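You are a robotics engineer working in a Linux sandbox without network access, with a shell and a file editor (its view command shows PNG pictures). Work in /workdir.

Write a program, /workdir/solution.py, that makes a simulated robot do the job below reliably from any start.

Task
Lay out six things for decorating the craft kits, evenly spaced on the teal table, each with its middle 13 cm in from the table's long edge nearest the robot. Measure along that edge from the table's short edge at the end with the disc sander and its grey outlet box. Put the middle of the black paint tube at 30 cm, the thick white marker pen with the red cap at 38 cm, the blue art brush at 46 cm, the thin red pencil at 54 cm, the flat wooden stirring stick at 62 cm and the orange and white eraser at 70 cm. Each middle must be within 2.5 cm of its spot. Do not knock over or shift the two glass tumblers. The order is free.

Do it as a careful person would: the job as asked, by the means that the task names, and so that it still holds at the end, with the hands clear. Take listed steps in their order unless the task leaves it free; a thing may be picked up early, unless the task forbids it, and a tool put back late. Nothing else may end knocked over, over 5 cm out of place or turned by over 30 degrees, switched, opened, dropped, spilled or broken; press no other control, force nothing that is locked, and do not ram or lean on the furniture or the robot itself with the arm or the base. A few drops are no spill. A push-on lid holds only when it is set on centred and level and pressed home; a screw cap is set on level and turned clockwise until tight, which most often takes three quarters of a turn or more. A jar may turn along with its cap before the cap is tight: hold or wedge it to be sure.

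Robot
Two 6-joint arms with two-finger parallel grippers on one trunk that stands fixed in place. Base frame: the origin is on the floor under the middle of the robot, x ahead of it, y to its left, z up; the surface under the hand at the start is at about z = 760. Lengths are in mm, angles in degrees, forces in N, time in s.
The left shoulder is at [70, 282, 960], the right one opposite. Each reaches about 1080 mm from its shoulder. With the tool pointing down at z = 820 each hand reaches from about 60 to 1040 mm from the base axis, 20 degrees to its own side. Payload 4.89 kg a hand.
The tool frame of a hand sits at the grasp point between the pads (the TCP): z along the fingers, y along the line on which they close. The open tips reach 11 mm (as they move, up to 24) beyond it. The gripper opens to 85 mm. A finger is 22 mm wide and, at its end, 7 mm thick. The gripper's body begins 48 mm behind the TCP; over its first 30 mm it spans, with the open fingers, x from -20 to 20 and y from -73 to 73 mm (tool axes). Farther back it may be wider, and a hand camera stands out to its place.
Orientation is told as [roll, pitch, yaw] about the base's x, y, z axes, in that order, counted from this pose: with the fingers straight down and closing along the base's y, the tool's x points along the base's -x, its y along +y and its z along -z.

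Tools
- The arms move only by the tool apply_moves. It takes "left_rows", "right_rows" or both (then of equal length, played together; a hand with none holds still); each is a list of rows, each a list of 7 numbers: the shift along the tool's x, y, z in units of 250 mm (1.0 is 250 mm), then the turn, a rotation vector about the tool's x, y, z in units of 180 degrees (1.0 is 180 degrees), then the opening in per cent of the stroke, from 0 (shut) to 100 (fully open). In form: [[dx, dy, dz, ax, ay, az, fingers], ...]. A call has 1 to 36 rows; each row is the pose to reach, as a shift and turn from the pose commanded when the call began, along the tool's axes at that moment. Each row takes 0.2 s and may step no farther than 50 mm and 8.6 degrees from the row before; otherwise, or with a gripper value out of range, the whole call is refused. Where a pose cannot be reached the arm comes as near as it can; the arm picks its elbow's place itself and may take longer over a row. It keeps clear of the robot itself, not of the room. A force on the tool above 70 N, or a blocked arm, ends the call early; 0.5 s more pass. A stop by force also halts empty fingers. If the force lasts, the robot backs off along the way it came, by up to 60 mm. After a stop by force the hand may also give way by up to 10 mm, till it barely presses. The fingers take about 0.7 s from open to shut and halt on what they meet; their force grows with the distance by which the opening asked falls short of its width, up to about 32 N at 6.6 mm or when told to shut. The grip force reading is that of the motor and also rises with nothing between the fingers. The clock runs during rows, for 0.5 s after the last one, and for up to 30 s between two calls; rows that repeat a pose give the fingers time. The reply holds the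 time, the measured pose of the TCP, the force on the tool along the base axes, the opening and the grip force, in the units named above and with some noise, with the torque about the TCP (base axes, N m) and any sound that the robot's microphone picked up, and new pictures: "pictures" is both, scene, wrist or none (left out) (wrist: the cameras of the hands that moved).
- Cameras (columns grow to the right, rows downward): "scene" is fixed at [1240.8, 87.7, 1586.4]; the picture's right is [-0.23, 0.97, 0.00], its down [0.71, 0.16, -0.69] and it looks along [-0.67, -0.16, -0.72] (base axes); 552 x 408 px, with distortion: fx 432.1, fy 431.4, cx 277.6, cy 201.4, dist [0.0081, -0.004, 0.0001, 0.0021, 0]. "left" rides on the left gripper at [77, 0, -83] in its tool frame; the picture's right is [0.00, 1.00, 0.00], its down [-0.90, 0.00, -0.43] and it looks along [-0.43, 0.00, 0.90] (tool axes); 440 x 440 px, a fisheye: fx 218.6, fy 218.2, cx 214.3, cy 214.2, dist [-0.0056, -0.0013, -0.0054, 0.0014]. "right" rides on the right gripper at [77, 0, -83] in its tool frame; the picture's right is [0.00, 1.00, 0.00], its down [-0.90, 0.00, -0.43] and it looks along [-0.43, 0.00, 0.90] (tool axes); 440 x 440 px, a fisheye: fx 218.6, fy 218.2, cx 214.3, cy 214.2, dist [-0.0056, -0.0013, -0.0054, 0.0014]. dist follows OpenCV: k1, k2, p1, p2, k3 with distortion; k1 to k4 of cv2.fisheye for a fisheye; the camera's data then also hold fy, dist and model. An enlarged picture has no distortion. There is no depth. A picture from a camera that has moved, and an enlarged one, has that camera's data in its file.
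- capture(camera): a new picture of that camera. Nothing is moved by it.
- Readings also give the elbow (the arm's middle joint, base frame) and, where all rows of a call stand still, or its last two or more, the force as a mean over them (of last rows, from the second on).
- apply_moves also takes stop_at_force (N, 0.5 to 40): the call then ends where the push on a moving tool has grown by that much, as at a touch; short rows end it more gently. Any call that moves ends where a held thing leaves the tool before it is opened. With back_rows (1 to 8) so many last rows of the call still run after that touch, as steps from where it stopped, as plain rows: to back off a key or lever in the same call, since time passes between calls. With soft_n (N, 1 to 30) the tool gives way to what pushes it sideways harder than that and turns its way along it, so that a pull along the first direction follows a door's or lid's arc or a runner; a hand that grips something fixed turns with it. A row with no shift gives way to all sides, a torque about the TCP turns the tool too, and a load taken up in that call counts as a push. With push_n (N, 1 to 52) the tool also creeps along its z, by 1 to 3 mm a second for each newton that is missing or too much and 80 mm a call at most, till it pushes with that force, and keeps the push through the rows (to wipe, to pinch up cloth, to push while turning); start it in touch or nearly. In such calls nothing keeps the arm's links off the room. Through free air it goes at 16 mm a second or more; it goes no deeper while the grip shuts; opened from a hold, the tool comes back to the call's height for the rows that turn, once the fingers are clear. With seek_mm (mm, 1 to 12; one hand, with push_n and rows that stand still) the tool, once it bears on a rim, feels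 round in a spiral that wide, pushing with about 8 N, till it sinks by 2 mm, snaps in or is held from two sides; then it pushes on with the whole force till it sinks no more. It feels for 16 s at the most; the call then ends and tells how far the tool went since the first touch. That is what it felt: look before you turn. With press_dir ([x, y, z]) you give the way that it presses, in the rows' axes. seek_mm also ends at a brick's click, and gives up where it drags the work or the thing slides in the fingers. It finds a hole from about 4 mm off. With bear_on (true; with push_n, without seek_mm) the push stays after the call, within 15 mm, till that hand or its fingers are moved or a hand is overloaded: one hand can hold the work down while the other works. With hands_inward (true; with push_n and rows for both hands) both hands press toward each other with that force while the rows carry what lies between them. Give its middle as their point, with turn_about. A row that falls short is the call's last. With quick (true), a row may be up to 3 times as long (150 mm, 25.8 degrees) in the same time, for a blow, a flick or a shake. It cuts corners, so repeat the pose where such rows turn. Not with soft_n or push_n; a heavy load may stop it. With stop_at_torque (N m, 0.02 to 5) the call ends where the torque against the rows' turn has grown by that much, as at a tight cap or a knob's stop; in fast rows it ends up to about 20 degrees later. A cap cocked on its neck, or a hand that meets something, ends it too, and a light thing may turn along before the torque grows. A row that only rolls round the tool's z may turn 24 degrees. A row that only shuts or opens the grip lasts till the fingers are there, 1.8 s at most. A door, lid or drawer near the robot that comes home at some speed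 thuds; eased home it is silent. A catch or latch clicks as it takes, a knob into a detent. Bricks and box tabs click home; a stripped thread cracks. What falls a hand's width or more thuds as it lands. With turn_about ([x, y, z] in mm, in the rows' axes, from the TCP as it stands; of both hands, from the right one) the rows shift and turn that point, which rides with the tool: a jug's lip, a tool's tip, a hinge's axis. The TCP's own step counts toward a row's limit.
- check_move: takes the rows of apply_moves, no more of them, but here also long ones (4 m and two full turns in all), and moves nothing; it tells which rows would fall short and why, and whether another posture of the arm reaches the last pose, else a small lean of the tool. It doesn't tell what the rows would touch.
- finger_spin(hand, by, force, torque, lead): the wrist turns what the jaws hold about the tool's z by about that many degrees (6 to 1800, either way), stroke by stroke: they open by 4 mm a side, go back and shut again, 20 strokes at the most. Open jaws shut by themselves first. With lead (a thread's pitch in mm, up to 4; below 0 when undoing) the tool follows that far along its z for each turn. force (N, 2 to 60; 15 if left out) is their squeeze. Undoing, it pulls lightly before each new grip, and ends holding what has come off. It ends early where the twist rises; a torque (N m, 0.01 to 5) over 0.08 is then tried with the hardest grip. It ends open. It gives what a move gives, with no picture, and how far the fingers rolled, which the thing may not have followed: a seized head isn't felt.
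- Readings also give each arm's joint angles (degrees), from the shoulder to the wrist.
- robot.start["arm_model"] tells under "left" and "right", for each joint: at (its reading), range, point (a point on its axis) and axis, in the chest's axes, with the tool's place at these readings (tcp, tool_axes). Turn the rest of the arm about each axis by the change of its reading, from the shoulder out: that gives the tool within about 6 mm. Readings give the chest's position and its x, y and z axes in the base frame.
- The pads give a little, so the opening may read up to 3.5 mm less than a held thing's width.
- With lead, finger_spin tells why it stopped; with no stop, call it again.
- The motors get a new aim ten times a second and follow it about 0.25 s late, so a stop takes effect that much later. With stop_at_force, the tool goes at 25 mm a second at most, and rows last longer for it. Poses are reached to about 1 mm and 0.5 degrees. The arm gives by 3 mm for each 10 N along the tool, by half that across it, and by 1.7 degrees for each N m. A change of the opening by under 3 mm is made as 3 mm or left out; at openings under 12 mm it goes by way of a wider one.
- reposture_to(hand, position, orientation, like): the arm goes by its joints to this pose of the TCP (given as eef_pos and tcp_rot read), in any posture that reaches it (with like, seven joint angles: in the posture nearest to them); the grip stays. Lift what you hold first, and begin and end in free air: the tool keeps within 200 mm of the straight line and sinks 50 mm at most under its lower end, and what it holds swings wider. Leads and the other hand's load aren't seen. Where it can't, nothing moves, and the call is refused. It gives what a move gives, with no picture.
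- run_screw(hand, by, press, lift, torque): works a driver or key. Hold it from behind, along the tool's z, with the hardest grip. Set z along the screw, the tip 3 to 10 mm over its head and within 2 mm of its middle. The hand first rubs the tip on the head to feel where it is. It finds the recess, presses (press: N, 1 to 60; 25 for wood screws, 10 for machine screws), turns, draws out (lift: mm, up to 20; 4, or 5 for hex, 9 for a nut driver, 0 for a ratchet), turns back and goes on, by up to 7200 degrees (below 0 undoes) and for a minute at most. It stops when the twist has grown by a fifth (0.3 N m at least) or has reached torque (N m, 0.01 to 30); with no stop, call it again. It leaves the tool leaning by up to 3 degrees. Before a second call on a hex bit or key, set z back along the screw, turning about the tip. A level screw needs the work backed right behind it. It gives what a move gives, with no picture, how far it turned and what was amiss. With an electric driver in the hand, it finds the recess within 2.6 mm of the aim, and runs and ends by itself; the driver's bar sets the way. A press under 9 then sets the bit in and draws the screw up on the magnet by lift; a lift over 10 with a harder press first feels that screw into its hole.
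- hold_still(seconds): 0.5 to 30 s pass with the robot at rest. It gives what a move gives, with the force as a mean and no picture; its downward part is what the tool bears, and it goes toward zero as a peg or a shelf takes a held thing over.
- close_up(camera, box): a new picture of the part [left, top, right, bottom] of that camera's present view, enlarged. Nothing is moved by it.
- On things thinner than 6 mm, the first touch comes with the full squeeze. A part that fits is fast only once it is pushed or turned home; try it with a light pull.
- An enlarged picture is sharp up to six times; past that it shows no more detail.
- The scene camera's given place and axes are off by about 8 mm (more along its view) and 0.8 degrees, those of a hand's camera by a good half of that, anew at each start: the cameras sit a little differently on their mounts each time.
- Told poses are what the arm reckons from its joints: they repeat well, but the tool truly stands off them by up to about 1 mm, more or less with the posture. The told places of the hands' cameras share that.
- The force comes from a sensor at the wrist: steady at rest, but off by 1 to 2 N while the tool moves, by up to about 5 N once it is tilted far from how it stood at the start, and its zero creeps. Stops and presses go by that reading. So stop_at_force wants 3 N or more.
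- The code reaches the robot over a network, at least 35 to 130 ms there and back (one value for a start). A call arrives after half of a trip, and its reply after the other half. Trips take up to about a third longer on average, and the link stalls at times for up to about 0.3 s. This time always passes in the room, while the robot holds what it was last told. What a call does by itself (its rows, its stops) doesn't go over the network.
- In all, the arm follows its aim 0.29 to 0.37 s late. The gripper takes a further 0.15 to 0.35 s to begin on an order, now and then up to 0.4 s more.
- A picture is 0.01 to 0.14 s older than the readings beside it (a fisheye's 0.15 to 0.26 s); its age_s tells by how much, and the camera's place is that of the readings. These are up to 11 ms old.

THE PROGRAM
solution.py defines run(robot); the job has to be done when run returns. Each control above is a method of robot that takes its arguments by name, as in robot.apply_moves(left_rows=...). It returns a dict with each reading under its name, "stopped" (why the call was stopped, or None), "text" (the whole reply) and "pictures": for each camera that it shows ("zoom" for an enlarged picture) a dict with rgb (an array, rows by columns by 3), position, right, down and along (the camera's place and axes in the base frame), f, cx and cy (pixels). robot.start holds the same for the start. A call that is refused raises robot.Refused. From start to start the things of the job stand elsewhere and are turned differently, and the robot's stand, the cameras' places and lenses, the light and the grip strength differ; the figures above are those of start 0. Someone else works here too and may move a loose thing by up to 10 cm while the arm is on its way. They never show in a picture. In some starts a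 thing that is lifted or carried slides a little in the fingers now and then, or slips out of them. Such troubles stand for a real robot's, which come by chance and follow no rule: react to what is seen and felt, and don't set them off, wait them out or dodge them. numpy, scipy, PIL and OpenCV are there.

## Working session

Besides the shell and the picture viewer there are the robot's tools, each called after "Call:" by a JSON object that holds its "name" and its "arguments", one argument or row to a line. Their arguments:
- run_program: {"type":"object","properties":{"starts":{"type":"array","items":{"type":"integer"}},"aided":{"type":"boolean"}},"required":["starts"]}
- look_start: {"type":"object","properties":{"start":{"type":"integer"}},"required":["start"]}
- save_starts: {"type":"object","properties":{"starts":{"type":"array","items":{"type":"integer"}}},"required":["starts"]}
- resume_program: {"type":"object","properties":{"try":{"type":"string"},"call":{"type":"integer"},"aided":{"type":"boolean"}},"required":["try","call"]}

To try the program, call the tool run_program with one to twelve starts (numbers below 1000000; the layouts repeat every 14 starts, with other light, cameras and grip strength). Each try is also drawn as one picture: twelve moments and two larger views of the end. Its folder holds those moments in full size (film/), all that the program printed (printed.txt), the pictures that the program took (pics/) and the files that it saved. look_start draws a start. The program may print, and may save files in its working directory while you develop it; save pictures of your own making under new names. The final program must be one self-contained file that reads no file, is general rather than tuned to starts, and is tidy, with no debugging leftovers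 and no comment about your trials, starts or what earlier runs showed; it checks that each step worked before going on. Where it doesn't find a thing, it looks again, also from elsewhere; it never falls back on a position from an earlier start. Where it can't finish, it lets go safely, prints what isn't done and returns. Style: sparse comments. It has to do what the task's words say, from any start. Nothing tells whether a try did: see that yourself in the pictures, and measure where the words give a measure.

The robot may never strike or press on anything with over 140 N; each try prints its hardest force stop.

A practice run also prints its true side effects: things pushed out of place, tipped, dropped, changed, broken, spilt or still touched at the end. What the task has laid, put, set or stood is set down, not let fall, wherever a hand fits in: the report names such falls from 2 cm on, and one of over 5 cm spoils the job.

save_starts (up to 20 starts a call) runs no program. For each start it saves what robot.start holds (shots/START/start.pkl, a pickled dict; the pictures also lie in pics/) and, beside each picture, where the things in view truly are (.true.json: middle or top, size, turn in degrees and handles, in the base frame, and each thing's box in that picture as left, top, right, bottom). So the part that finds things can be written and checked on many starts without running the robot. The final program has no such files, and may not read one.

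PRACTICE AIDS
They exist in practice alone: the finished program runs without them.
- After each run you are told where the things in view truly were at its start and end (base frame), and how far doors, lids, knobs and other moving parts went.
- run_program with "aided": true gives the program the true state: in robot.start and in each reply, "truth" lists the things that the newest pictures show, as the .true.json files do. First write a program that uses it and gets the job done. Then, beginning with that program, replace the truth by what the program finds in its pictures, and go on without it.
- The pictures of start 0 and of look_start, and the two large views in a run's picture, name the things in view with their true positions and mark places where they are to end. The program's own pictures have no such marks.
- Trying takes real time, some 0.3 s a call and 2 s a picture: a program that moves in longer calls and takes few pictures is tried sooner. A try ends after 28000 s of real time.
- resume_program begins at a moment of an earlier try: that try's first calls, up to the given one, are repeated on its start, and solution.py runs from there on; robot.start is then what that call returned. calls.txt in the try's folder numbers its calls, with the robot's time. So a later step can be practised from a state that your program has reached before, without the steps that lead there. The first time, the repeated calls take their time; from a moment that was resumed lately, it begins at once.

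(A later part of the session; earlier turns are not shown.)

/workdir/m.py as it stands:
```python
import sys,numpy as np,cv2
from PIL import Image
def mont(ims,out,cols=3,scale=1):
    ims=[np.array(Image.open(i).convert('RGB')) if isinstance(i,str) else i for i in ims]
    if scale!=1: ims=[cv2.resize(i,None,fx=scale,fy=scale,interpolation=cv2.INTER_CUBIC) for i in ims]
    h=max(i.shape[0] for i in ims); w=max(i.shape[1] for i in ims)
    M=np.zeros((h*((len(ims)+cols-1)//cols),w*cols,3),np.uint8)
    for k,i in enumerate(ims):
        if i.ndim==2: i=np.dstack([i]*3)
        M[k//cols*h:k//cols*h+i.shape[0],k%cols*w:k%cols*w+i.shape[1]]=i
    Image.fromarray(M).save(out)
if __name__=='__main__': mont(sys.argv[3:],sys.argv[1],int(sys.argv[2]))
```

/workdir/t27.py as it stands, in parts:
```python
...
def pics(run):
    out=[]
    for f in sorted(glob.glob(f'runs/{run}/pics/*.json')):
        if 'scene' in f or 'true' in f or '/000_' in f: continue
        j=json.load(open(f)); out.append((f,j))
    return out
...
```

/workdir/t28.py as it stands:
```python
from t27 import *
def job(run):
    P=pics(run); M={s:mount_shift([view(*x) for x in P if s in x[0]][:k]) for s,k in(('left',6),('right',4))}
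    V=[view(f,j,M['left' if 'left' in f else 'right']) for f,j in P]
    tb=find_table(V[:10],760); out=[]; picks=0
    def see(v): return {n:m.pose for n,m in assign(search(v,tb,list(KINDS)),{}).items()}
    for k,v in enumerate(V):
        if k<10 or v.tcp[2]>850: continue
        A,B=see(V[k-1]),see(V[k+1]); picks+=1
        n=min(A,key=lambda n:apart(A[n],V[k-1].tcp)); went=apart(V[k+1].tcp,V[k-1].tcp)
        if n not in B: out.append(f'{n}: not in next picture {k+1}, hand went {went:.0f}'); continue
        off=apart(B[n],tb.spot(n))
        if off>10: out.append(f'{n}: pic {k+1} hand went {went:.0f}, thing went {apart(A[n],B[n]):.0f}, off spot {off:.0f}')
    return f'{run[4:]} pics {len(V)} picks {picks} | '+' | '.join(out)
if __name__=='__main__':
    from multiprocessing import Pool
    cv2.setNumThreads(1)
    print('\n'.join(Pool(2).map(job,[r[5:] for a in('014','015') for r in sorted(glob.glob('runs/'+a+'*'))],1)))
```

Call:
{"name": "run_program", "arguments": {
  "starts": [210000,224001,238002,252003,266004,280005,294006]
}}

```text
start 210000: the program ran to its end; ended at 288 s after 165 calls; force stops 0; side effects: none; picture: runs/019_start210000/film.png
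truly, at the start (base frame, mm): paint tube middle [429.0, -290.0, 775.0], turned 160.0 degrees; craft table middle [1016.0, -500.0, 739.0], turned 90.0 degrees; marker pen middle [645.0, 202.0, 769.0], turned -180.0 degrees; art brush middle [537.0, 89.0, 765.0], turned -180.0 degrees; pencil middle [586.0, -25.0, 764.0], turned -180.0 degrees; stirring stick middle [772.0, -57.0, 761.0], turned -180.0 degrees; eraser middle [375.0, -129.0, 766.0], turned -180.0 degrees; tumbler middle [470.0, -610.0, 806.0], turned -113.0 degrees; rinsing glass middle [771.0, 333.0, 806.0], turned 64.0 degrees; disc sander plug middle [532.0, 450.0, 845.0], turned 90.0 degrees; craft kit in cellophane middle [635.0, -231.0, 765.0], turned 66.0 degrees; craft kit in cellophane middle [654.0, -358.0, 768.0], turned 68.0 degrees; disc sander cord middle [693.0, 422.0, 768.0]; craft kit in cellophane middle [791.0, -277.0, 771.0], turned 66.0 degrees; craft kit in cellophane middle [777.0, -420.0, 773.0], turned 75.0 degrees; paper gift bag middle [658.0, -656.0, 874.0]
truly, at the end (base frame, mm): paint tube middle [471.0, 301.0, 775.0], turned 180.0 degrees; craft table middle [1016.0, -500.0, 739.0], turned 90.0 degrees; marker pen middle [470.0, 222.0, 769.0], turned 180.0 degrees; art brush middle [471.0, 142.0, 765.0], turned -180.0 degrees; pencil middle [471.0, 62.0, 764.0], turned 180.0 degrees; stirring stick middle [470.0, -16.0, 761.0], turned 180.0 degrees; eraser middle [470.0, -99.0, 766.0], turned -180.0 degrees; tumbler middle [470.0, -610.0, 806.0], turned -113.0 degrees; rinsing glass middle [771.0, 333.0, 806.0], turned 64.0 degrees; paper gift bag middle [562.0, -664.0, 874.0]; disc sander plug middle [532.0, 450.0, 845.0], turned 90.0 degrees; paper gift bag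 middle [658.0, -656.0, 874.0]; paper gift bag middle [584.0, -797.0, 874.0]; paper gift bag middle [658.0, -789.0, 874.0]; paper gift bag middle [737.0, -658.0, 874.0]
truly, parts that move: sanding disc turns from 0 (shut) to 360 (open) degrees: 0 at the start, 0 to 0 on the way, 0 at the end; sander switch turns from 8 (shut) to -8 (open) degrees: 8 at the start, 8 to 8 on the way, 8 at the end
All six things are on their spots.

start 224001: the program ran to its end; ended at 259 s after 152 calls; force stops 0; side effects: none; picture: runs/019_start224001/film.png
truly, at the start (base frame, mm): paint tube middle [479.0, -290.0, 775.0], turned 160.0 degrees; craft table middle [1066.0, -500.0, 739.0], turned 90.0 degrees; marker pen middle [685.0, 290.0, 769.0], turned -180.0 degrees; art brush middle [749.0, 140.0, 765.0], turned 180.0 degrees; pencil middle [762.0, 78.0, 764.0], turned 180.0 degrees; stirring stick middle [753.0, -1.0, 761.0], turned 180.0 degrees; eraser middle [417.0, -216.0, 766.0], turned -180.0 degrees; tumbler middle [435.0, -563.0, 806.0], turned -57.0 degrees; rinsing glass middle [896.0, 515.0, 806.0], turned 15.0 degrees; disc sander plug middle [582.0, 450.0, 845.0], turned 90.0 degrees; disc sander cord middle [743.0, 422.0, 768.0]; craft kit in cellophane middle [685.0, -231.0, 765.0], turned 66.0 degrees; craft kit in cellophane middle [704.0, -358.0, 768.0], turned 68.0 degrees
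truly, at the end (base frame, mm): paint tube middle [515.0, 299.0, 775.0], turned -180.0 degrees; craft table middle [1066.0, -500.0, 739.0], turned 90.0 degrees; marker pen middle [520.0, 221.0, 769.0], turned 180.0 degrees; art brush middle [519.0, 138.0, 765.0], turned -180.0 degrees; pencil middle [519.0, 60.0, 764.0], turned 180.0 degrees; stirring stick middle [520.0, -21.0, 761.0], turned -179.0 degrees; eraser middle [519.0, -101.0, 766.0], turned -180.0 degrees; tumbler middle [435.0, -563.0, 806.0], turned -57.0 degrees; rinsing glass middle [896.0, 515.0, 806.0], turned 15.0 degrees; paper gift bag middle [611.0, -664.0, 874.0]; disc sander plug middle [582.0, 450.0, 845.0], turned 90.0 degrees; paper gift bag middle [708.0, -657.0, 874.0]; paper gift bag middle [634.0, -798.0, 874.0]
truly, parts that move: sanding disc turns from 0 (shut) to 360 (open) degrees: 0 at the start, 0 to 0 on the way, 0 at the end; sander switch turns from 8 (shut) to -8 (open) degrees: 8 at the start, 8 to 8 on the way, 8 at the end
All six things are on their spots.

start 238002: the program ran to its end; ended at 309 s after 173 calls; force stops 0; side effects: none; picture: runs/019_start238002/film.png
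truly, at the start (base frame, mm): paint tube middle [479.0, -340.0, 775.0], turned 160.0 degrees; craft table middle [1066.0, -550.0, 739.0], turned 90.0 degrees; marker pen middle [786.0, 147.0, 769.0], turned -180.0 degrees; art brush middle [713.0, 105.0, 765.0], turned 180.0 degrees; pencil middle [555.0, -40.0, 764.0], turned 180.0 degrees; stirring stick middle [746.0, -70.0, 761.0], turned 180.0 degrees; eraser middle [471.0, -211.0, 766.0], turned -180.0 degrees; tumbler middle [505.0, -610.0, 806.0], turned -89.0 degrees; rinsing glass middle [886.0, 464.0, 806.0], turned 157.0 degrees; disc sander plug middle [582.0, 400.0, 845.0], turned 90.0 degrees; disc sander cord middle [743.0, 372.0, 768.0]; craft kit in cellophane middle [685.0, -281.0, 765.0], turned 66.0 degrees; craft kit in cellophane middle [704.0, -408.0, 768.0], turned 68.0 degrees
truly, at the end (base frame, mm): paint tube middle [519.0, 251.0, 775.0], turned -180.0 degrees; craft table middle [1066.0, -550.0, 739.0], turned 90.0 degrees; marker pen middle [519.0, 171.0, 769.0], turned 180.0 degrees; art brush middle [521.0, 91.0, 765.0], turned -180.0 degrees; pencil middle [520.0, 10.0, 764.0], turned 180.0 degrees; stirring stick middle [520.0, -69.0, 761.0], turned 180.0 degrees; eraser middle [518.0, -149.0, 766.0], turned 180.0 degrees; tumbler middle [505.0, -610.0, 806.0], turned -89.0 degrees; rinsing glass middle [886.0, 464.0, 806.0], turned 157.0 degrees; paper gift bag middle [611.0, -714.0, 874.0]; disc sander plug middle [582.0, 400.0, 845.0], turned 90.0 degrees; paper gift bag middle [708.0, -707.0, 874.0]; paper gift bag middle [634.0, -848.0, 874.0]
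truly, parts that move: sander switch turns from 8 (shut) to -8 (open) degrees: 8 at the start, 8 to 8 on the way, 8 at the end; sanding disc turns from 0 (shut) to 360 (open) degrees: 0 at the start, 0 to 0 on the way, 0 at the end; kitchen scale tare button slides from 0 (shut) to 2 (open) mm: -0 at the start, -0 to -0 on the way, -0 at the end
All six things are on their spots.

start 252003: the program ran to its end; ended at 266 s after 150 calls; force stops 0; side effects: none; picture: runs/019_start252003/film.png
truly, at the start (base frame, mm): paint tube middle [429.0, -290.0, 775.0], turned 160.0 degrees; craft table middle [1016.0, -500.0, 739.0], turned 90.0 degrees; marker pen middle [606.0, 185.0, 769.0], turned -180.0 degrees; art brush middle [696.0, 112.0, 765.0], turned 180.0 degrees; pencil middle [804.0, 21.0, 764.0], turned 180.0 degrees; stirring stick middle [752.0, -41.0, 761.0], turned 180.0 degrees; eraser middle [370.0, -216.0, 766.0], turned 180.0 degrees; tumbler middle [437.0, -557.0, 806.0], turned -48.0 degrees; rinsing glass middle [620.0, 337.0, 806.0], turned 69.0 degrees; craft kit in cellophane middle [635.0, -231.0, 765.0], turned 66.0 degrees; craft kit in cellophane middle [654.0, -358.0, 768.0], turned 68.0 degrees; disc sander plug middle [532.0, 450.0, 845.0], turned 90.0 degrees; craft kit in cellophane middle [791.0, -277.0, 771.0], turned 66.0 degrees; craft kit in cellophane middle [777.0, -420.0, 773.0], turned 75.0 degrees; disc sander cord middle [693.0, 422.0, 768.0]; paper gift bag middle [658.0, -657.0, 874.0]
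truly, at the end (base frame, mm): paint tube middle [470.0, 303.0, 775.0], turned -179.0 degrees; craft table middle [1016.0, -500.0, 739.0], turned 90.0 degrees; marker pen middle [470.0, 224.0, 769.0], turned 179.0 degrees; art brush middle [471.0, 141.0, 765.0], turned -180.0 degrees; pencil middle [471.0, 62.0, 764.0], turned 180.0 degrees; stirring stick middle [470.0, -18.0, 761.0], turned -180.0 degrees; eraser middle [467.0, -98.0, 766.0], turned -180.0 degrees; tumbler middle [437.0, -557.0, 806.0], turned -48.0 degrees; rinsing glass middle [620.0, 337.0, 806.0], turned 69.0 degrees; paper gift bag middle [561.0, -664.0, 874.0]; disc sander plug middle [532.0, 450.0, 845.0], turned 90.0 degrees; paper gift bag middle [658.0, -657.0, 874.0]; paper gift bag middle [584.0, -798.0, 874.0]; paper gift bag middle [658.0, -790.0, 874.0]; paper gift bag middle [737.0, -659.0, 874.0]
truly, parts that move: sander switch turns from 8 (shut) to -8 (open) degrees: 8 at the start, 8 to 8 on the way, 8 at the end; sanding disc turns from 0 (shut) to 360 (open) degrees: 0 at the start, 0 to 0 on the way, 0 at the end; kitchen scale tare button slides from 0 (shut) to 2 (open) mm: -0 at the start, -0 to -0 on the way, -0 at the end
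All six things are on their spots.

start 266004: the program ran to its end; ended at 293 s after 167 calls; force stops 0; side effects: none; picture: runs/019_start266004/film.png
truly, at the start (base frame, mm): paint tube middle [529.0, -290.0, 775.0], turned 160.0 degrees; craft table middle [1116.0, -500.0, 739.0], turned 90.0 degrees; marker pen middle [817.0, 183.0, 769.0], turned -180.0 degrees; art brush middle [689.0, 99.0, 765.0], turned 180.0 degrees; pencil middle [693.0, -8.0, 764.0], turned 180.0 degrees; stirring stick middle [876.0, -43.0, 761.0], turned 180.0 degrees; eraser middle [478.0, -191.0, 766.0], turned -180.0 degrees; tumbler middle [495.0, -553.0, 806.0], turned -79.0 degrees; rinsing glass middle [780.0, 271.0, 806.0], turned 23.0 degrees; disc sander plug middle [632.0, 450.0, 845.0], turned 90.0 degrees; craft kit in cellophane middle [735.0, -231.0, 765.0], turned 66.0 degrees; craft kit in cellophane middle [754.0, -358.0, 768.0], turned 68.0 degrees
truly, at the end (base frame, mm): paint tube middle [570.0, 298.0, 775.0], turned -180.0 degrees; craft table middle [1116.0, -500.0, 739.0], turned 90.0 degrees; marker pen middle [570.0, 219.0, 769.0], turned -179.0 degrees; art brush middle [571.0, 139.0, 765.0], turned 180.0 degrees; pencil middle [570.0, 58.0, 764.0], turned -180.0 degrees; stirring stick middle [572.0, -24.0, 761.0], turned -179.0 degrees; eraser middle [571.0, -102.0, 766.0], turned 180.0 degrees; tumbler middle [495.0, -553.0, 806.0], turned -79.0 degrees; rinsing glass middle [780.0, 271.0, 806.0], turned 23.0 degrees; paper gift bag middle [661.0, -664.0, 874.0]; disc sander plug middle [632.0, 450.0, 845.0], turned 90.0 degrees; paper gift bag middle [684.0, -798.0, 874.0]; paper gift bag middle [758.0,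 -657.0, 874.0]
truly, parts that move: sander switch turns from 8 (shut) to -8 (open) degrees: 8 at the start, 8 to 8 on the way, 8 at the end
All six things are on their spots.

start 280005: the program ran to its end; ended at 277 s after 165 calls; force stops 0; side effects: none; picture: runs/019_start280005/film.png
truly, at the start (base frame, mm): paint tube middle [429.0, -290.0, 775.0], turned 160.0 degrees; craft table middle [1016.0, -500.0, 739.0], turned 90.0 degrees; marker pen middle [690.0, 267.0, 769.0], turned -180.0 degrees; art brush middle [741.0, 198.0, 765.0], turned 180.0 degrees; pencil middle [662.0, 4.0, 764.0], turned 180.0 degrees; stirring stick middle [731.0, -73.0, 761.0], turned 180.0 degrees; eraser middle [368.0, -177.0, 766.0], turned 180.0 degrees; tumbler middle [405.0, -603.0, 806.0], turned -148.0 degrees; rinsing glass middle [839.0, 277.0, 806.0], turned -68.0 degrees; craft kit in cellophane middle [635.0, -231.0, 765.0], turned 66.0 degrees; disc sander plug middle [532.0, 450.0, 845.0], turned 90.0 degrees; craft kit in cellophane middle [654.0, -358.0, 768.0], turned 68.0 degrees; disc sander cord middle [693.0, 422.0, 768.0]; craft kit in cellophane middle [791.0, -277.0, 771.0], turned 66.0 degrees; craft kit in cellophane middle [777.0, -420.0, 773.0], turned 75.0 degrees; paper gift bag middle [658.0, -657.0, 874.0]
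truly, at the end (base frame, mm): paint tube middle [472.0, 294.0, 775.0], turned -180.0 degrees; craft table middle [1016.0, -500.0, 739.0], turned 90.0 degrees; marker pen middle [474.0, 216.0, 769.0], turned 180.0 degrees; art brush middle [471.0, 135.0, 765.0], turned 180.0 degrees; pencil middle [472.0, 55.0, 764.0], turned 180.0 degrees; stirring stick middle [474.0, -24.0, 761.0], turned 180.0 degrees; eraser middle [473.0, -106.0, 766.0], turned 180.0 degrees; tumbler middle [405.0, -603.0, 806.0], turned -148.0 degrees; rinsing glass middle [839.0, 277.0, 806.0], turned -68.0 degrees; paper gift bag middle [561.0, -664.0, 874.0]; disc sander plug middle [532.0, 450.0, 845.0], turned 90.0 degrees; paper gift bag middle [658.0, -657.0, 874.0]; paper gift bag middle [584.0, -798.0, 874.0]; paper gift bag middle [658.0, -790.0, 874.0]; paper gift bag middle [737.0, -659.0, 874.0]
truly, parts that move: sanding disc turns from 0 (shut) to 360 (open) degrees: 0 at the start, 0 to 0 on the way, 0 at the end; sander switch turns from 8 (shut) to -8 (open) degrees: 8 at the start, 8 to 8 on the way, 8 at the end; kitchen scale tare button slides from 0 (shut) to 2 (open) mm: -0 at the start, -0 to -0 on the way, -0 at the end
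All six things are on their spots.

start 294006: the program ran to its end; ended at 274 s after 167 calls; force stops 0; side effects: none; picture: runs/019_start294006/film.png
truly, at the start (base frame, mm): paint tube middle [479.0, -290.0, 775.0], turned 160.0 degrees; craft table middle [1066.0, -500.0, 739.0], turned 90.0 degrees; marker pen middle [751.0, 146.0, 769.0], turned -180.0 degrees; art brush middle [675.0, 105.0, 765.0], turned 180.0 degrees; pencil middle [801.0, 68.0, 764.0], turned 180.0 degrees; stirring stick middle [841.0, 12.0, 761.0], turned 180.0 degrees; eraser middle [457.0, -95.0, 766.0], turned -180.0 degrees; tumbler middle [473.0, -629.0, 806.0], turned 66.0 degrees; rinsing glass middle [897.0, 239.0, 806.0], turned 95.0 degrees; craft kit in cellophane middle [685.0, -231.0, 765.0], turned 66.0 degrees; disc sander plug middle [582.0, 450.0, 845.0], turned 90.0 degrees; craft kit in cellophane middle [704.0, -358.0, 768.0], turned 68.0 degrees; craft kit in cellophane middle [841.0, -277.0, 771.0], turned 66.0 degrees; craft kit in cellophane middle [827.0, -420.0, 773.0], turned 75.0 degrees; disc sander cord middle [743.0, 422.0, 768.0]; paper gift bag middle [708.0, -657.0, 874.0]
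truly, at the end (base frame, mm): paint tube middle [519.0, 299.0, 775.0], turned 180.0 degrees; craft table middle [1066.0, -500.0, 739.0], turned 90.0 degrees; marker pen middle [521.0, 221.0, 769.0], turned 179.0 degrees; art brush middle [522.0, 139.0, 765.0], turned 180.0 degrees; pencil middle [522.0, 60.0, 764.0], turned 180.0 degrees; stirring stick middle [520.0, -23.0, 761.0], turned -179.0 degrees; eraser middle [519.0, -101.0, 766.0], turned -180.0 degrees; tumbler middle [473.0, -629.0, 806.0], turned 66.0 degrees; rinsing glass middle [897.0, 239.0, 806.0], turned 95.0 degrees; paper gift bag middle [611.0, -664.0, 874.0]; disc sander plug middle [582.0, 450.0, 845.0], turned 90.0 degrees; paper gift bag middle [708.0, -657.0, 874.0]; paper gift bag middle [634.0, -798.0, 874.0]
truly, parts that move: sanding disc turns from 0 (shut) to 360 (open) degrees: 0 at the start, 0 to 0 on the way, 0 at the end; sander switch turns from 8 (shut) to -8 (open) degrees: 8 at the start, 8 to 8 on the way, 8 at the end; kitchen scale tare button slides from 0 (shut) to 2 (open) mm: -0 at the start, -0 to -0 on the way, -0 at the end
All six things are on their spots.
```

Call:
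{"name": "run_program", "arguments": {
  "starts": [308007,322008,336009,350010,364011,378012,392013]
}}

```text
start 308007: the program ran to its end; ended at 272 s after 154 calls; force stops 0; side effects: none; picture: runs/020_start308007/film.png
truly, at the start (base frame, mm): paint tube middle [529.0, -340.0, 775.0], turned 160.0 degrees; craft table middle [1116.0, -550.0, 739.0], turned 90.0 degrees; marker pen middle [798.0, 121.0, 769.0], turned -180.0 degrees; art brush middle [863.0, 90.0, 765.0], turned 180.0 degrees; pencil middle [873.0, 50.0, 764.0], turned 180.0 degrees; stirring stick middle [841.0, -94.0, 761.0], turned 180.0 degrees; eraser middle [501.0, -125.0, 766.0], turned -180.0 degrees; tumbler middle [485.0, -474.0, 806.0], turned -56.0 degrees; rinsing glass middle [873.0, 274.0, 806.0], turned 142.0 degrees; disc sander plug middle [632.0, 400.0, 845.0], turned 90.0 degrees; craft kit in cellophane middle [735.0, -281.0, 765.0], turned 66.0 degrees; craft kit in cellophane middle [754.0, -408.0, 768.0], turned 68.0 degrees; disc sander cord middle [793.0, 372.0, 768.0]; craft kit in cellophane middle [891.0, -327.0, 771.0], turned 66.0 degrees; craft kit in cellophane middle [877.0, -470.0, 773.0], turned 75.0 degrees
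truly, at the end (base frame, mm): paint tube middle [570.0, 246.0, 775.0], turned 179.0 degrees; craft table middle [1116.0, -550.0, 739.0], turned 90.0 degrees; marker pen middle [570.0, 168.0, 769.0], turned 180.0 degrees; art brush middle [571.0, 87.0, 765.0], turned -180.0 degrees; pencil middle [571.0, 8.0, 764.0], turned -180.0 degrees; stirring stick middle [573.0, -72.0, 761.0], turned 180.0 degrees; eraser middle [571.0, -153.0, 766.0], turned -180.0 degrees; tumbler middle [485.0, -474.0, 806.0], turned -56.0 degrees; rinsing glass middle [873.0, 274.0, 806.0], turned 142.0 degrees; paper gift bag middle [661.0, -714.0, 874.0]; disc sander plug middle [632.0, 400.0, 845.0], turned 90.0 degrees
truly, parts that move: sander switch turns from 8 (shut) to -8 (open) degrees: 8 at the start, 8 to 8 on the way, 8 at the end; kitchen scale tare button slides from 0 (shut) to 2 (open) mm: -0 at the start, -0 to -0 on the way, -0 at the end
All six things are on their spots.

start 322008: the program ran to its end; ended at 279 s after 153 calls; force stops 0; side effects: none; picture: runs/020_start322008/film.png
truly, at the start (base frame, mm): paint tube middle [529.0, -340.0, 775.0], turned 160.0 degrees; craft table middle [1116.0, -550.0, 739.0], turned 90.0 degrees; marker pen middle [780.0, 203.0, 769.0], turned -180.0 degrees; art brush middle [637.0, 54.0, 765.0], turned 180.0 degrees; pencil middle [710.0, -84.0, 764.0], turned 180.0 degrees; stirring stick middle [787.0, -121.0, 761.0], turned 180.0 degrees; eraser middle [485.0, -199.0, 766.0], turned -180.0 degrees; tumbler middle [525.0, -573.0, 806.0], turned 45.0 degrees; rinsing glass middle [827.0, 285.0, 806.0], turned -80.0 degrees; disc sander plug middle [632.0, 400.0, 845.0], turned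 90.0 degrees; disc sander cord middle [793.0, 372.0, 768.0]; craft kit in cellophane middle [735.0, -281.0, 765.0], turned 66.0 degrees; craft kit in cellophane middle [754.0, -408.0, 768.0], turned 68.0 degrees
truly, at the end (base frame, mm): paint tube middle [567.0, 253.0, 775.0], turned -180.0 degrees; craft table middle [1116.0, -550.0, 739.0], turned 90.0 degrees; marker pen middle [569.0, 173.0, 769.0], turned -179.0 degrees; art brush middle [570.0, 93.0, 765.0], turned -180.0 degrees; pencil middle [572.0, 12.0, 764.0], turned 180.0 degrees; stirring stick middle [570.0, -66.0, 761.0], turned 180.0 degrees; eraser middle [573.0, -147.0, 766.0], turned 180.0 degrees; tumbler middle [525.0, -573.0, 806.0], turned 45.0 degrees; rinsing glass middle [827.0, 285.0, 806.0], turned -80.0 degrees; paper gift bag middle [661.0, -714.0, 874.0]; disc sander plug middle [632.0, 400.0, 845.0], turned 90.0 degrees
truly, parts that move: sander switch turns from 8 (shut) to -8 (open) degrees: 8 at the start, 8 to 8 on the way, 8 at the end
All six things are on their spots.

start 336009: the program ran to its end; ended at 277 s after 154 calls; force stops 0; side effects: none; picture: runs/020_start336009/film.png
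truly, at the start (base frame, mm): paint tube middle [429.0, -340.0, 775.0], turned 160.0 degrees; craft table middle [1016.0, -550.0, 739.0], turned 90.0 degrees; marker pen middle [676.0, 210.0, 769.0], turned -180.0 degrees; art brush middle [676.0, 88.0, 765.0], turned 180.0 degrees; pencil middle [604.0, -59.0, 764.0], turned 180.0 degrees; stirring stick middle [632.0, -103.0, 761.0], turned 180.0 degrees; eraser middle [372.0, -157.0, 766.0], turned 180.0 degrees; tumbler middle [438.0, -624.0, 806.0], turned 37.0 degrees; rinsing glass middle [817.0, 263.0, 806.0], turned 131.0 degrees; disc sander cord middle [693.0, 372.0, 768.0]; disc sander plug middle [532.0, 400.0, 845.0], turned 90.0 degrees; craft kit in cellophane middle [635.0, -281.0, 765.0], turned 66.0 degrees; craft kit in cellophane middle [654.0, -408.0, 768.0], turned 68.0 degrees; craft kit in cellophane middle [791.0, -327.0, 771.0], turned 66.0 degrees; sander switch middle [1010.0, 463.0, 816.0], turned to 8.0 degrees (shut 8.0, open -8.0); craft kit in cellophane middle [777.0, -470.0, 773.0], turned 75.0 degrees
truly, at the end (base frame, mm): paint tube middle [469.0, 250.0, 775.0], turned -180.0 degrees; craft table middle [1016.0, -550.0, 739.0], turned 90.0 degrees; marker pen middle [471.0, 170.0, 769.0], turned -180.0 degrees; art brush middle [470.0, 89.0, 765.0], turned -180.0 degrees; pencil middle [472.0, 9.0, 764.0], turned 180.0 degrees; stirring stick middle [473.0, -71.0, 761.0], turned 180.0 degrees; eraser middle [471.0, -152.0, 766.0], turned -180.0 degrees; tumbler middle [438.0, -624.0, 806.0], turned 37.0 degrees; rinsing glass middle [817.0, 263.0, 806.0], turned 131.0 degrees; paper gift bag middle [561.0, -714.0, 874.0]; disc sander plug middle [532.0, 400.0, 845.0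], turned 90.0 degrees; paper gift bag middle [658.0, -707.0, 874.0]; paper gift bag middle [584.0, -848.0, 874.0]; paper gift bag middle [737.0, -709.0, 874.0]
truly, parts that move: sander switch turns from 8 (shut) to -8 (open) degrees: 8 at the start, 8 to 8 on the way, 8 at the end
All six things are on their spots.

start 350010: the program ran to its end; ended at 292 s after 168 calls; force stops 0; side effects: none; picture: runs/020_start350010/film.png
truly, at the start (base frame, mm): paint tube middle [479.0, -340.0, 775.0], turned 160.0 degrees; craft table middle [1066.0, -550.0, 739.0], turned 90.0 degrees; marker pen middle [571.0, 120.0, 769.0], turned -180.0 degrees; art brush middle [644.0, 87.0, 765.0], turned 180.0 degrees; pencil middle [778.0, -1.0, 764.0], turned 180.0 degrees; stirring stick middle [805.0, -35.0, 761.0], turned 180.0 degrees; eraser middle [426.0, -228.0, 766.0], turned -180.0 degrees; tumbler middle [503.0, -633.0, 806.0], turned -156.0 degrees; rinsing glass middle [702.0, 240.0, 806.0], turned -169.0 degrees; disc sander plug middle [582.0, 400.0, 845.0], turned 90.0 degrees; craft kit in cellophane middle [685.0, -281.0, 765.0], turned 66.0 degrees; disc sander cord middle [743.0, 372.0, 768.0]; craft kit in cellophane middle [704.0, -408.0, 768.0], turned 68.0 degrees
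truly, at the end (base frame, mm): paint tube middle [521.0, 250.0, 775.0], turned -180.0 degrees; craft table middle [1066.0, -550.0, 739.0], turned 90.0 degrees; marker pen middle [522.0, 171.0, 769.0], turned -179.0 degrees; art brush middle [522.0, 91.0, 765.0], turned 180.0 degrees; pencil middle [521.0, 11.0, 764.0], turned 180.0 degrees; stirring stick middle [523.0, -71.0, 761.0], turned 180.0 degrees; eraser middle [522.0, -150.0, 766.0], turned -180.0 degrees; tumbler middle [503.0, -633.0, 806.0], turned -156.0 degrees; rinsing glass middle [702.0, 240.0, 806.0], turned -169.0 degrees; paper gift bag middle [611.0, -714.0, 874.0]; disc sander plug middle [582.0, 400.0, 845.0], turned 90.0 degrees; paper gift bag middle [708.0, -707.0, 874.0]; paper gift bag middle [634.0, -848.0, 874.0]
truly, parts that move: sander switch turns from 8 (shut) to -8 (open) degrees: 8 at the start, 8 to 8 on the way, 8 at the end; kitchen scale tare button slides from 0 (shut) to 2 (open) mm: -0 at the start, -0 to -0 on the way, -0 at the end
All six things are on their spots.

start 364011: the program ran to its end; ended at 316 s after 185 calls; force stops 0; side effects: none; picture: runs/020_start364011/film.png
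truly, at the start (base frame, mm): paint tube middle [479.0, -240.0, 775.0], turned 160.0 degrees; craft table middle [1066.0, -450.0, 739.0], turned 90.0 degrees; marker pen middle [561.0, 216.0, 769.0], turned -180.0 degrees; art brush middle [671.0, 185.0, 765.0], turned 180.0 degrees; pencil middle [834.0, 151.0, 764.0], turned 180.0 degrees; stirring stick middle [768.0, 49.0, 761.0], turned 180.0 degrees; eraser middle [450.0, -117.0, 766.0], turned -180.0 degrees; tumbler middle [499.0, -501.0, 806.0], turned -13.0 degrees; rinsing glass middle [771.0, 579.0, 806.0], turned 29.0 degrees; disc sander plug middle [582.0, 500.0, 845.0], turned 90.0 degrees; disc sander cord middle [743.0, 472.0, 768.0]; craft kit in cellophane middle [685.0, -181.0, 765.0], turned 66.0 degrees; craft kit in cellophane middle [704.0, -308.0, 768.0], turned 68.0 degrees
truly, at the end (base frame, mm): paint tube middle [519.0, 348.0, 775.0], turned 180.0 degrees; craft table middle [1066.0, -450.0, 739.0], turned 90.0 degrees; marker pen middle [520.0, 267.0, 768.0], turned -180.0 degrees; art brush middle [520.0, 187.0, 765.0], turned -180.0 degrees; pencil middle [521.0, 107.0, 764.0], turned -180.0 degrees; stirring stick middle [521.0, 28.0, 761.0], turned 180.0 degrees; eraser middle [520.0, -53.0, 766.0], turned -180.0 degrees; tumbler middle [499.0, -501.0, 806.0], turned -13.0 degrees; rinsing glass middle [771.0, 579.0, 806.0], turned 29.0 degrees; paper gift bag middle [611.0, -614.0, 874.0]; disc sander plug middle [582.0, 500.0, 845.0], turned 90.0 degrees; paper gift bag middle [634.0, -748.0, 874.0]; paper gift bag middle [708.0, -607.0, 874.0]; paper gift bag middle [708.0, -740.0, 874.0]
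truly, parts that move: sander switch turns from 8 (shut) to -8 (open) degrees: 8 at the start, 8 to 8 on the way, 8 at the end; sanding disc turns from 0 (shut) to 360 (open) degrees: 0 at the start, 0 to 0 on the way, 0 at the end; kitchen scale tare button slides from 0 (shut) to 2 (open) mm: -0 at the start, -0 to -0 on the way, -0 at the end
All six things are on their spots.

start 378012: the program ran to its end; ended at 341 s after 202 calls; force stops 0; side effects: none; picture: runs/020_start378012/film.png
truly, at the start (base frame, mm): paint tube middle [479.0, -290.0, 775.0], turned 160.0 degrees; craft table middle [1066.0, -500.0, 739.0], turned 90.0 degrees; marker pen middle [697.0, 345.0, 769.0], turned -180.0 degrees; art brush middle [769.0, 192.0, 765.0], turned 180.0 degrees; pencil middle [733.0, 86.0, 764.0], turned 180.0 degrees; stirring stick middle [747.0, -21.0, 761.0], turned 180.0 degrees; eraser middle [469.0, -164.0, 766.0], turned -180.0 degrees; tumbler middle [449.0, -517.0, 806.0], turned -32.0 degrees; rinsing glass middle [843.0, 543.0, 806.0], turned -68.0 degrees; disc sander plug middle [582.0, 450.0, 845.0], turned 90.0 degrees; craft kit in cellophane middle [685.0, -231.0, 765.0], turned 66.0 degrees; craft kit in cellophane middle [704.0, -358.0, 768.0], turned 68.0 degrees; disc sander cord middle [743.0, 422.0, 768.0]; craft kit in cellophane middle [841.0, -277.0, 771.0], turned 66.0 degrees; craft kit in cellophane middle [827.0, -420.0, 773.0], turned 75.0 degrees
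truly, at the end (base frame, mm): paint tube middle [522.0, 297.0, 775.0], turned -179.0 degrees; craft table middle [1066.0, -500.0, 739.0], turned 90.0 degrees; marker pen middle [521.0, 218.0, 769.0], turned -179.0 degrees; art brush middle [520.0, 139.0, 765.0], turned 180.0 degrees; pencil middle [522.0, 58.0, 764.0], turned -180.0 degrees; stirring stick middle [522.0, -22.0, 761.0], turned 180.0 degrees; eraser middle [520.0, -102.0, 766.0], turned -180.0 degrees; tumbler middle [449.0, -517.0, 806.0], turned -32.0 degrees; rinsing glass middle [843.0, 543.0, 806.0], turned -68.0 degrees; paper gift bag middle [611.0, -664.0, 874.0]; disc sander plug middle [582.0, 450.0, 845.0], turned 90.0 degrees; paper gift bag middle [708.0, -657.0, 874.0]; paper gift bag middle [634.0, -798.0, 874.0]
truly, parts that move: sanding disc turns from 0 (shut) to 360 (open) degrees: 0 at the start, 0 to 0 on the way, 0 at the end; sander switch turns from 8 (shut) to -8 (open) degrees: 8 at the start, 8 to 8 on the way, 8 at the end; kitchen scale tare button slides from 0 (shut) to 2 (open) mm: -0 at the start, -0 to -0 on the way, -0 at the end
All six things are on their spots.

start 392013: the program ran to its end; ended at 261 s after 151 calls; force stops 0; side effects: none; picture: runs/020_start392013/film.png
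truly, at the start (base frame, mm): paint tube middle [429.0, -290.0, 775.0], turned 160.0 degrees; craft table middle [1016.0, -500.0, 739.0], turned 90.0 degrees; marker pen middle [795.0, 204.0, 769.0], turned -180.0 degrees; art brush middle [777.0, 171.0, 765.0], turned 180.0 degrees; pencil middle [743.0, 35.0, 764.0], turned 180.0 degrees; stirring stick middle [690.0, -9.0, 761.0], turned 180.0 degrees; eraser middle [412.0, -161.0, 766.0], turned -180.0 degrees; tumbler middle [412.0, -435.0, 806.0], turned 99.0 degrees; rinsing glass middle [686.0, 509.0, 806.0], turned 118.0 degrees; disc sander plug middle [532.0, 450.0, 845.0], turned 90.0 degrees; craft kit in cellophane middle [635.0, -231.0, 765.0], turned 66.0 degrees; disc sander cord middle [693.0, 422.0, 768.0]; craft kit in cellophane middle [654.0, -358.0, 768.0], turned 68.0 degrees; craft kit in cellophane middle [791.0, -277.0, 771.0], turned 66.0 degrees; craft kit in cellophane middle [777.0, -420.0, 773.0], turned 75.0 degrees; paper gift bag middle [658.0, -657.0, 874.0]
truly, at the end (base frame, mm): paint tube middle [470.0, 302.0, 775.0], turned -180.0 degrees; craft table middle [1016.0, -500.0, 739.0], turned 90.0 degrees; marker pen middle [471.0, 222.0, 769.0], turned 180.0 degrees; art brush middle [473.0, 142.0, 765.0], turned -180.0 degrees; pencil middle [473.0, 62.0, 764.0], turned 180.0 degrees; stirring stick middle [471.0, -17.0, 761.0], turned -180.0 degrees; eraser middle [472.0, -98.0, 766.0], turned 179.0 degrees; tumbler middle [412.0, -435.0, 806.0], turned 99.0 degrees; rinsing glass middle [686.0, 509.0, 806.0], turned 118.0 degrees; paper gift bag middle [561.0, -664.0, 874.0]; disc sander plug middle [532.0, 450.0, 845.0], turned 90.0 degrees; paper gift bag middle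 [658.0, -657.0, 874.0]; paper gift bag middle [584.0, -798.0, 874.0]; paper gift bag middle [658.0, -790.0, 874.0]; paper gift bag middle [737.0, -659.0, 874.0]
truly, parts that move: sanding disc turns from 0 (shut) to 360 (open) degrees: 0 at the start, 0 to 0 on the way, 0 at the end; sander switch turns from 8 (shut) to -8 (open) degrees: 8 at the start, 8 to 8 on the way, 8 at the end; kitchen scale tare button slides from 0 (shut) to 2 (open) mm: -0 at the start, -0 to -0 on the way, -0 at the end
All six things are on their spots.
```

```bash
cd /workdir && sed -i "s/for a in('014','015')/for a in('019','020')/" t28.py && OMP_NUM_THREADS=1 python3 t28.py; md5sum solution.py final_v2.py
```

```text
start210000 pics 33 picks 7 | art brush: pic 18 hand went 1, thing went 63, off spot 146
start224001 pics 30 picks 6 | 
start238002 pics 33 picks 7 | marker pen: pic 15 hand went 224, thing went 157, off spot 110
start252003 pics 30 picks 6 | 
start266004 pics 33 picks 7 | marker pen: pic 15 hand went 1, thing went 77, off spot 175
start280005 pics 33 picks 7 | stirring stick: pic 24 hand went 1, thing went 61, off spot 319
start294006 pics 33 picks 7 | stirring stick: pic 24 hand went 3, thing went 16, off spot 323
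start308007 pics 30 picks 6 | 
start322008 pics 30 picks 6 | 
start336009 pics 30 picks 6 | 
start350010 pics 33 picks 7 | pencil: pic 21 hand went 3, thing went 94, off spot 341
start364011 pics 35 picks 7 | marker pen: pic 15 hand went 4, thing went 88, off spot 64 | eraser: pic 30 hand went 0, thing went 1, off spot 96
start378012 pics 39 picks 9 | stirring stick: pic 21 hand went 0, thing went 84, off spot 301 | stirring stick: pic 24 hand went 191, thing went 144, off spot 157 | marker pen: pic 33 hand went 141, thing went 134, off spot 133
start392013 pics 30 picks 6 | 
0c9bd2b4bd3ec0aa53d30a7fff3c9dfb  solution.py
0c9bd2b4bd3ec0aa53d30a7fff3c9dfb  final_v2.py
```

```bash
cd /workdir && python3 - <<'E'
from t27 import *
ims=[]
for r,ks in (('019_start280005',(23,24)),('019_start294006',(23,24)),('020_start364011',(29,30)),('020_start378012',(20,21))):
    P=pics(r)
    for k in ks:
        im=cv2.imread(P[k][0][:-5]+'.png')[:340,70:370].copy(); cv2.putText(im,r[9:]+':'+str(k),(5,330),0,.6,(0,255,255),1); ims.append(im)
cv2.imwrite('v/a.png',cv2.resize(np.hstack(ims),None,fx=.7,fy=.7,interpolation=cv2.INTER_AREA))
E
```

```text
(no output)
```

View /workdir/v/a.png

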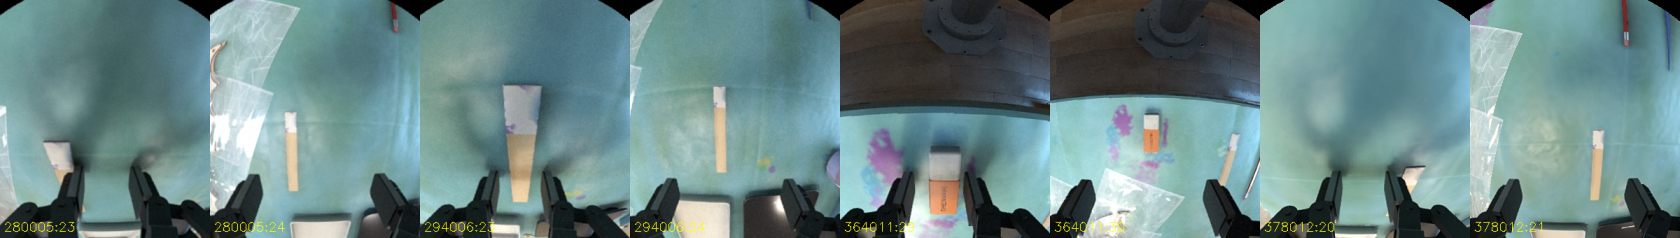

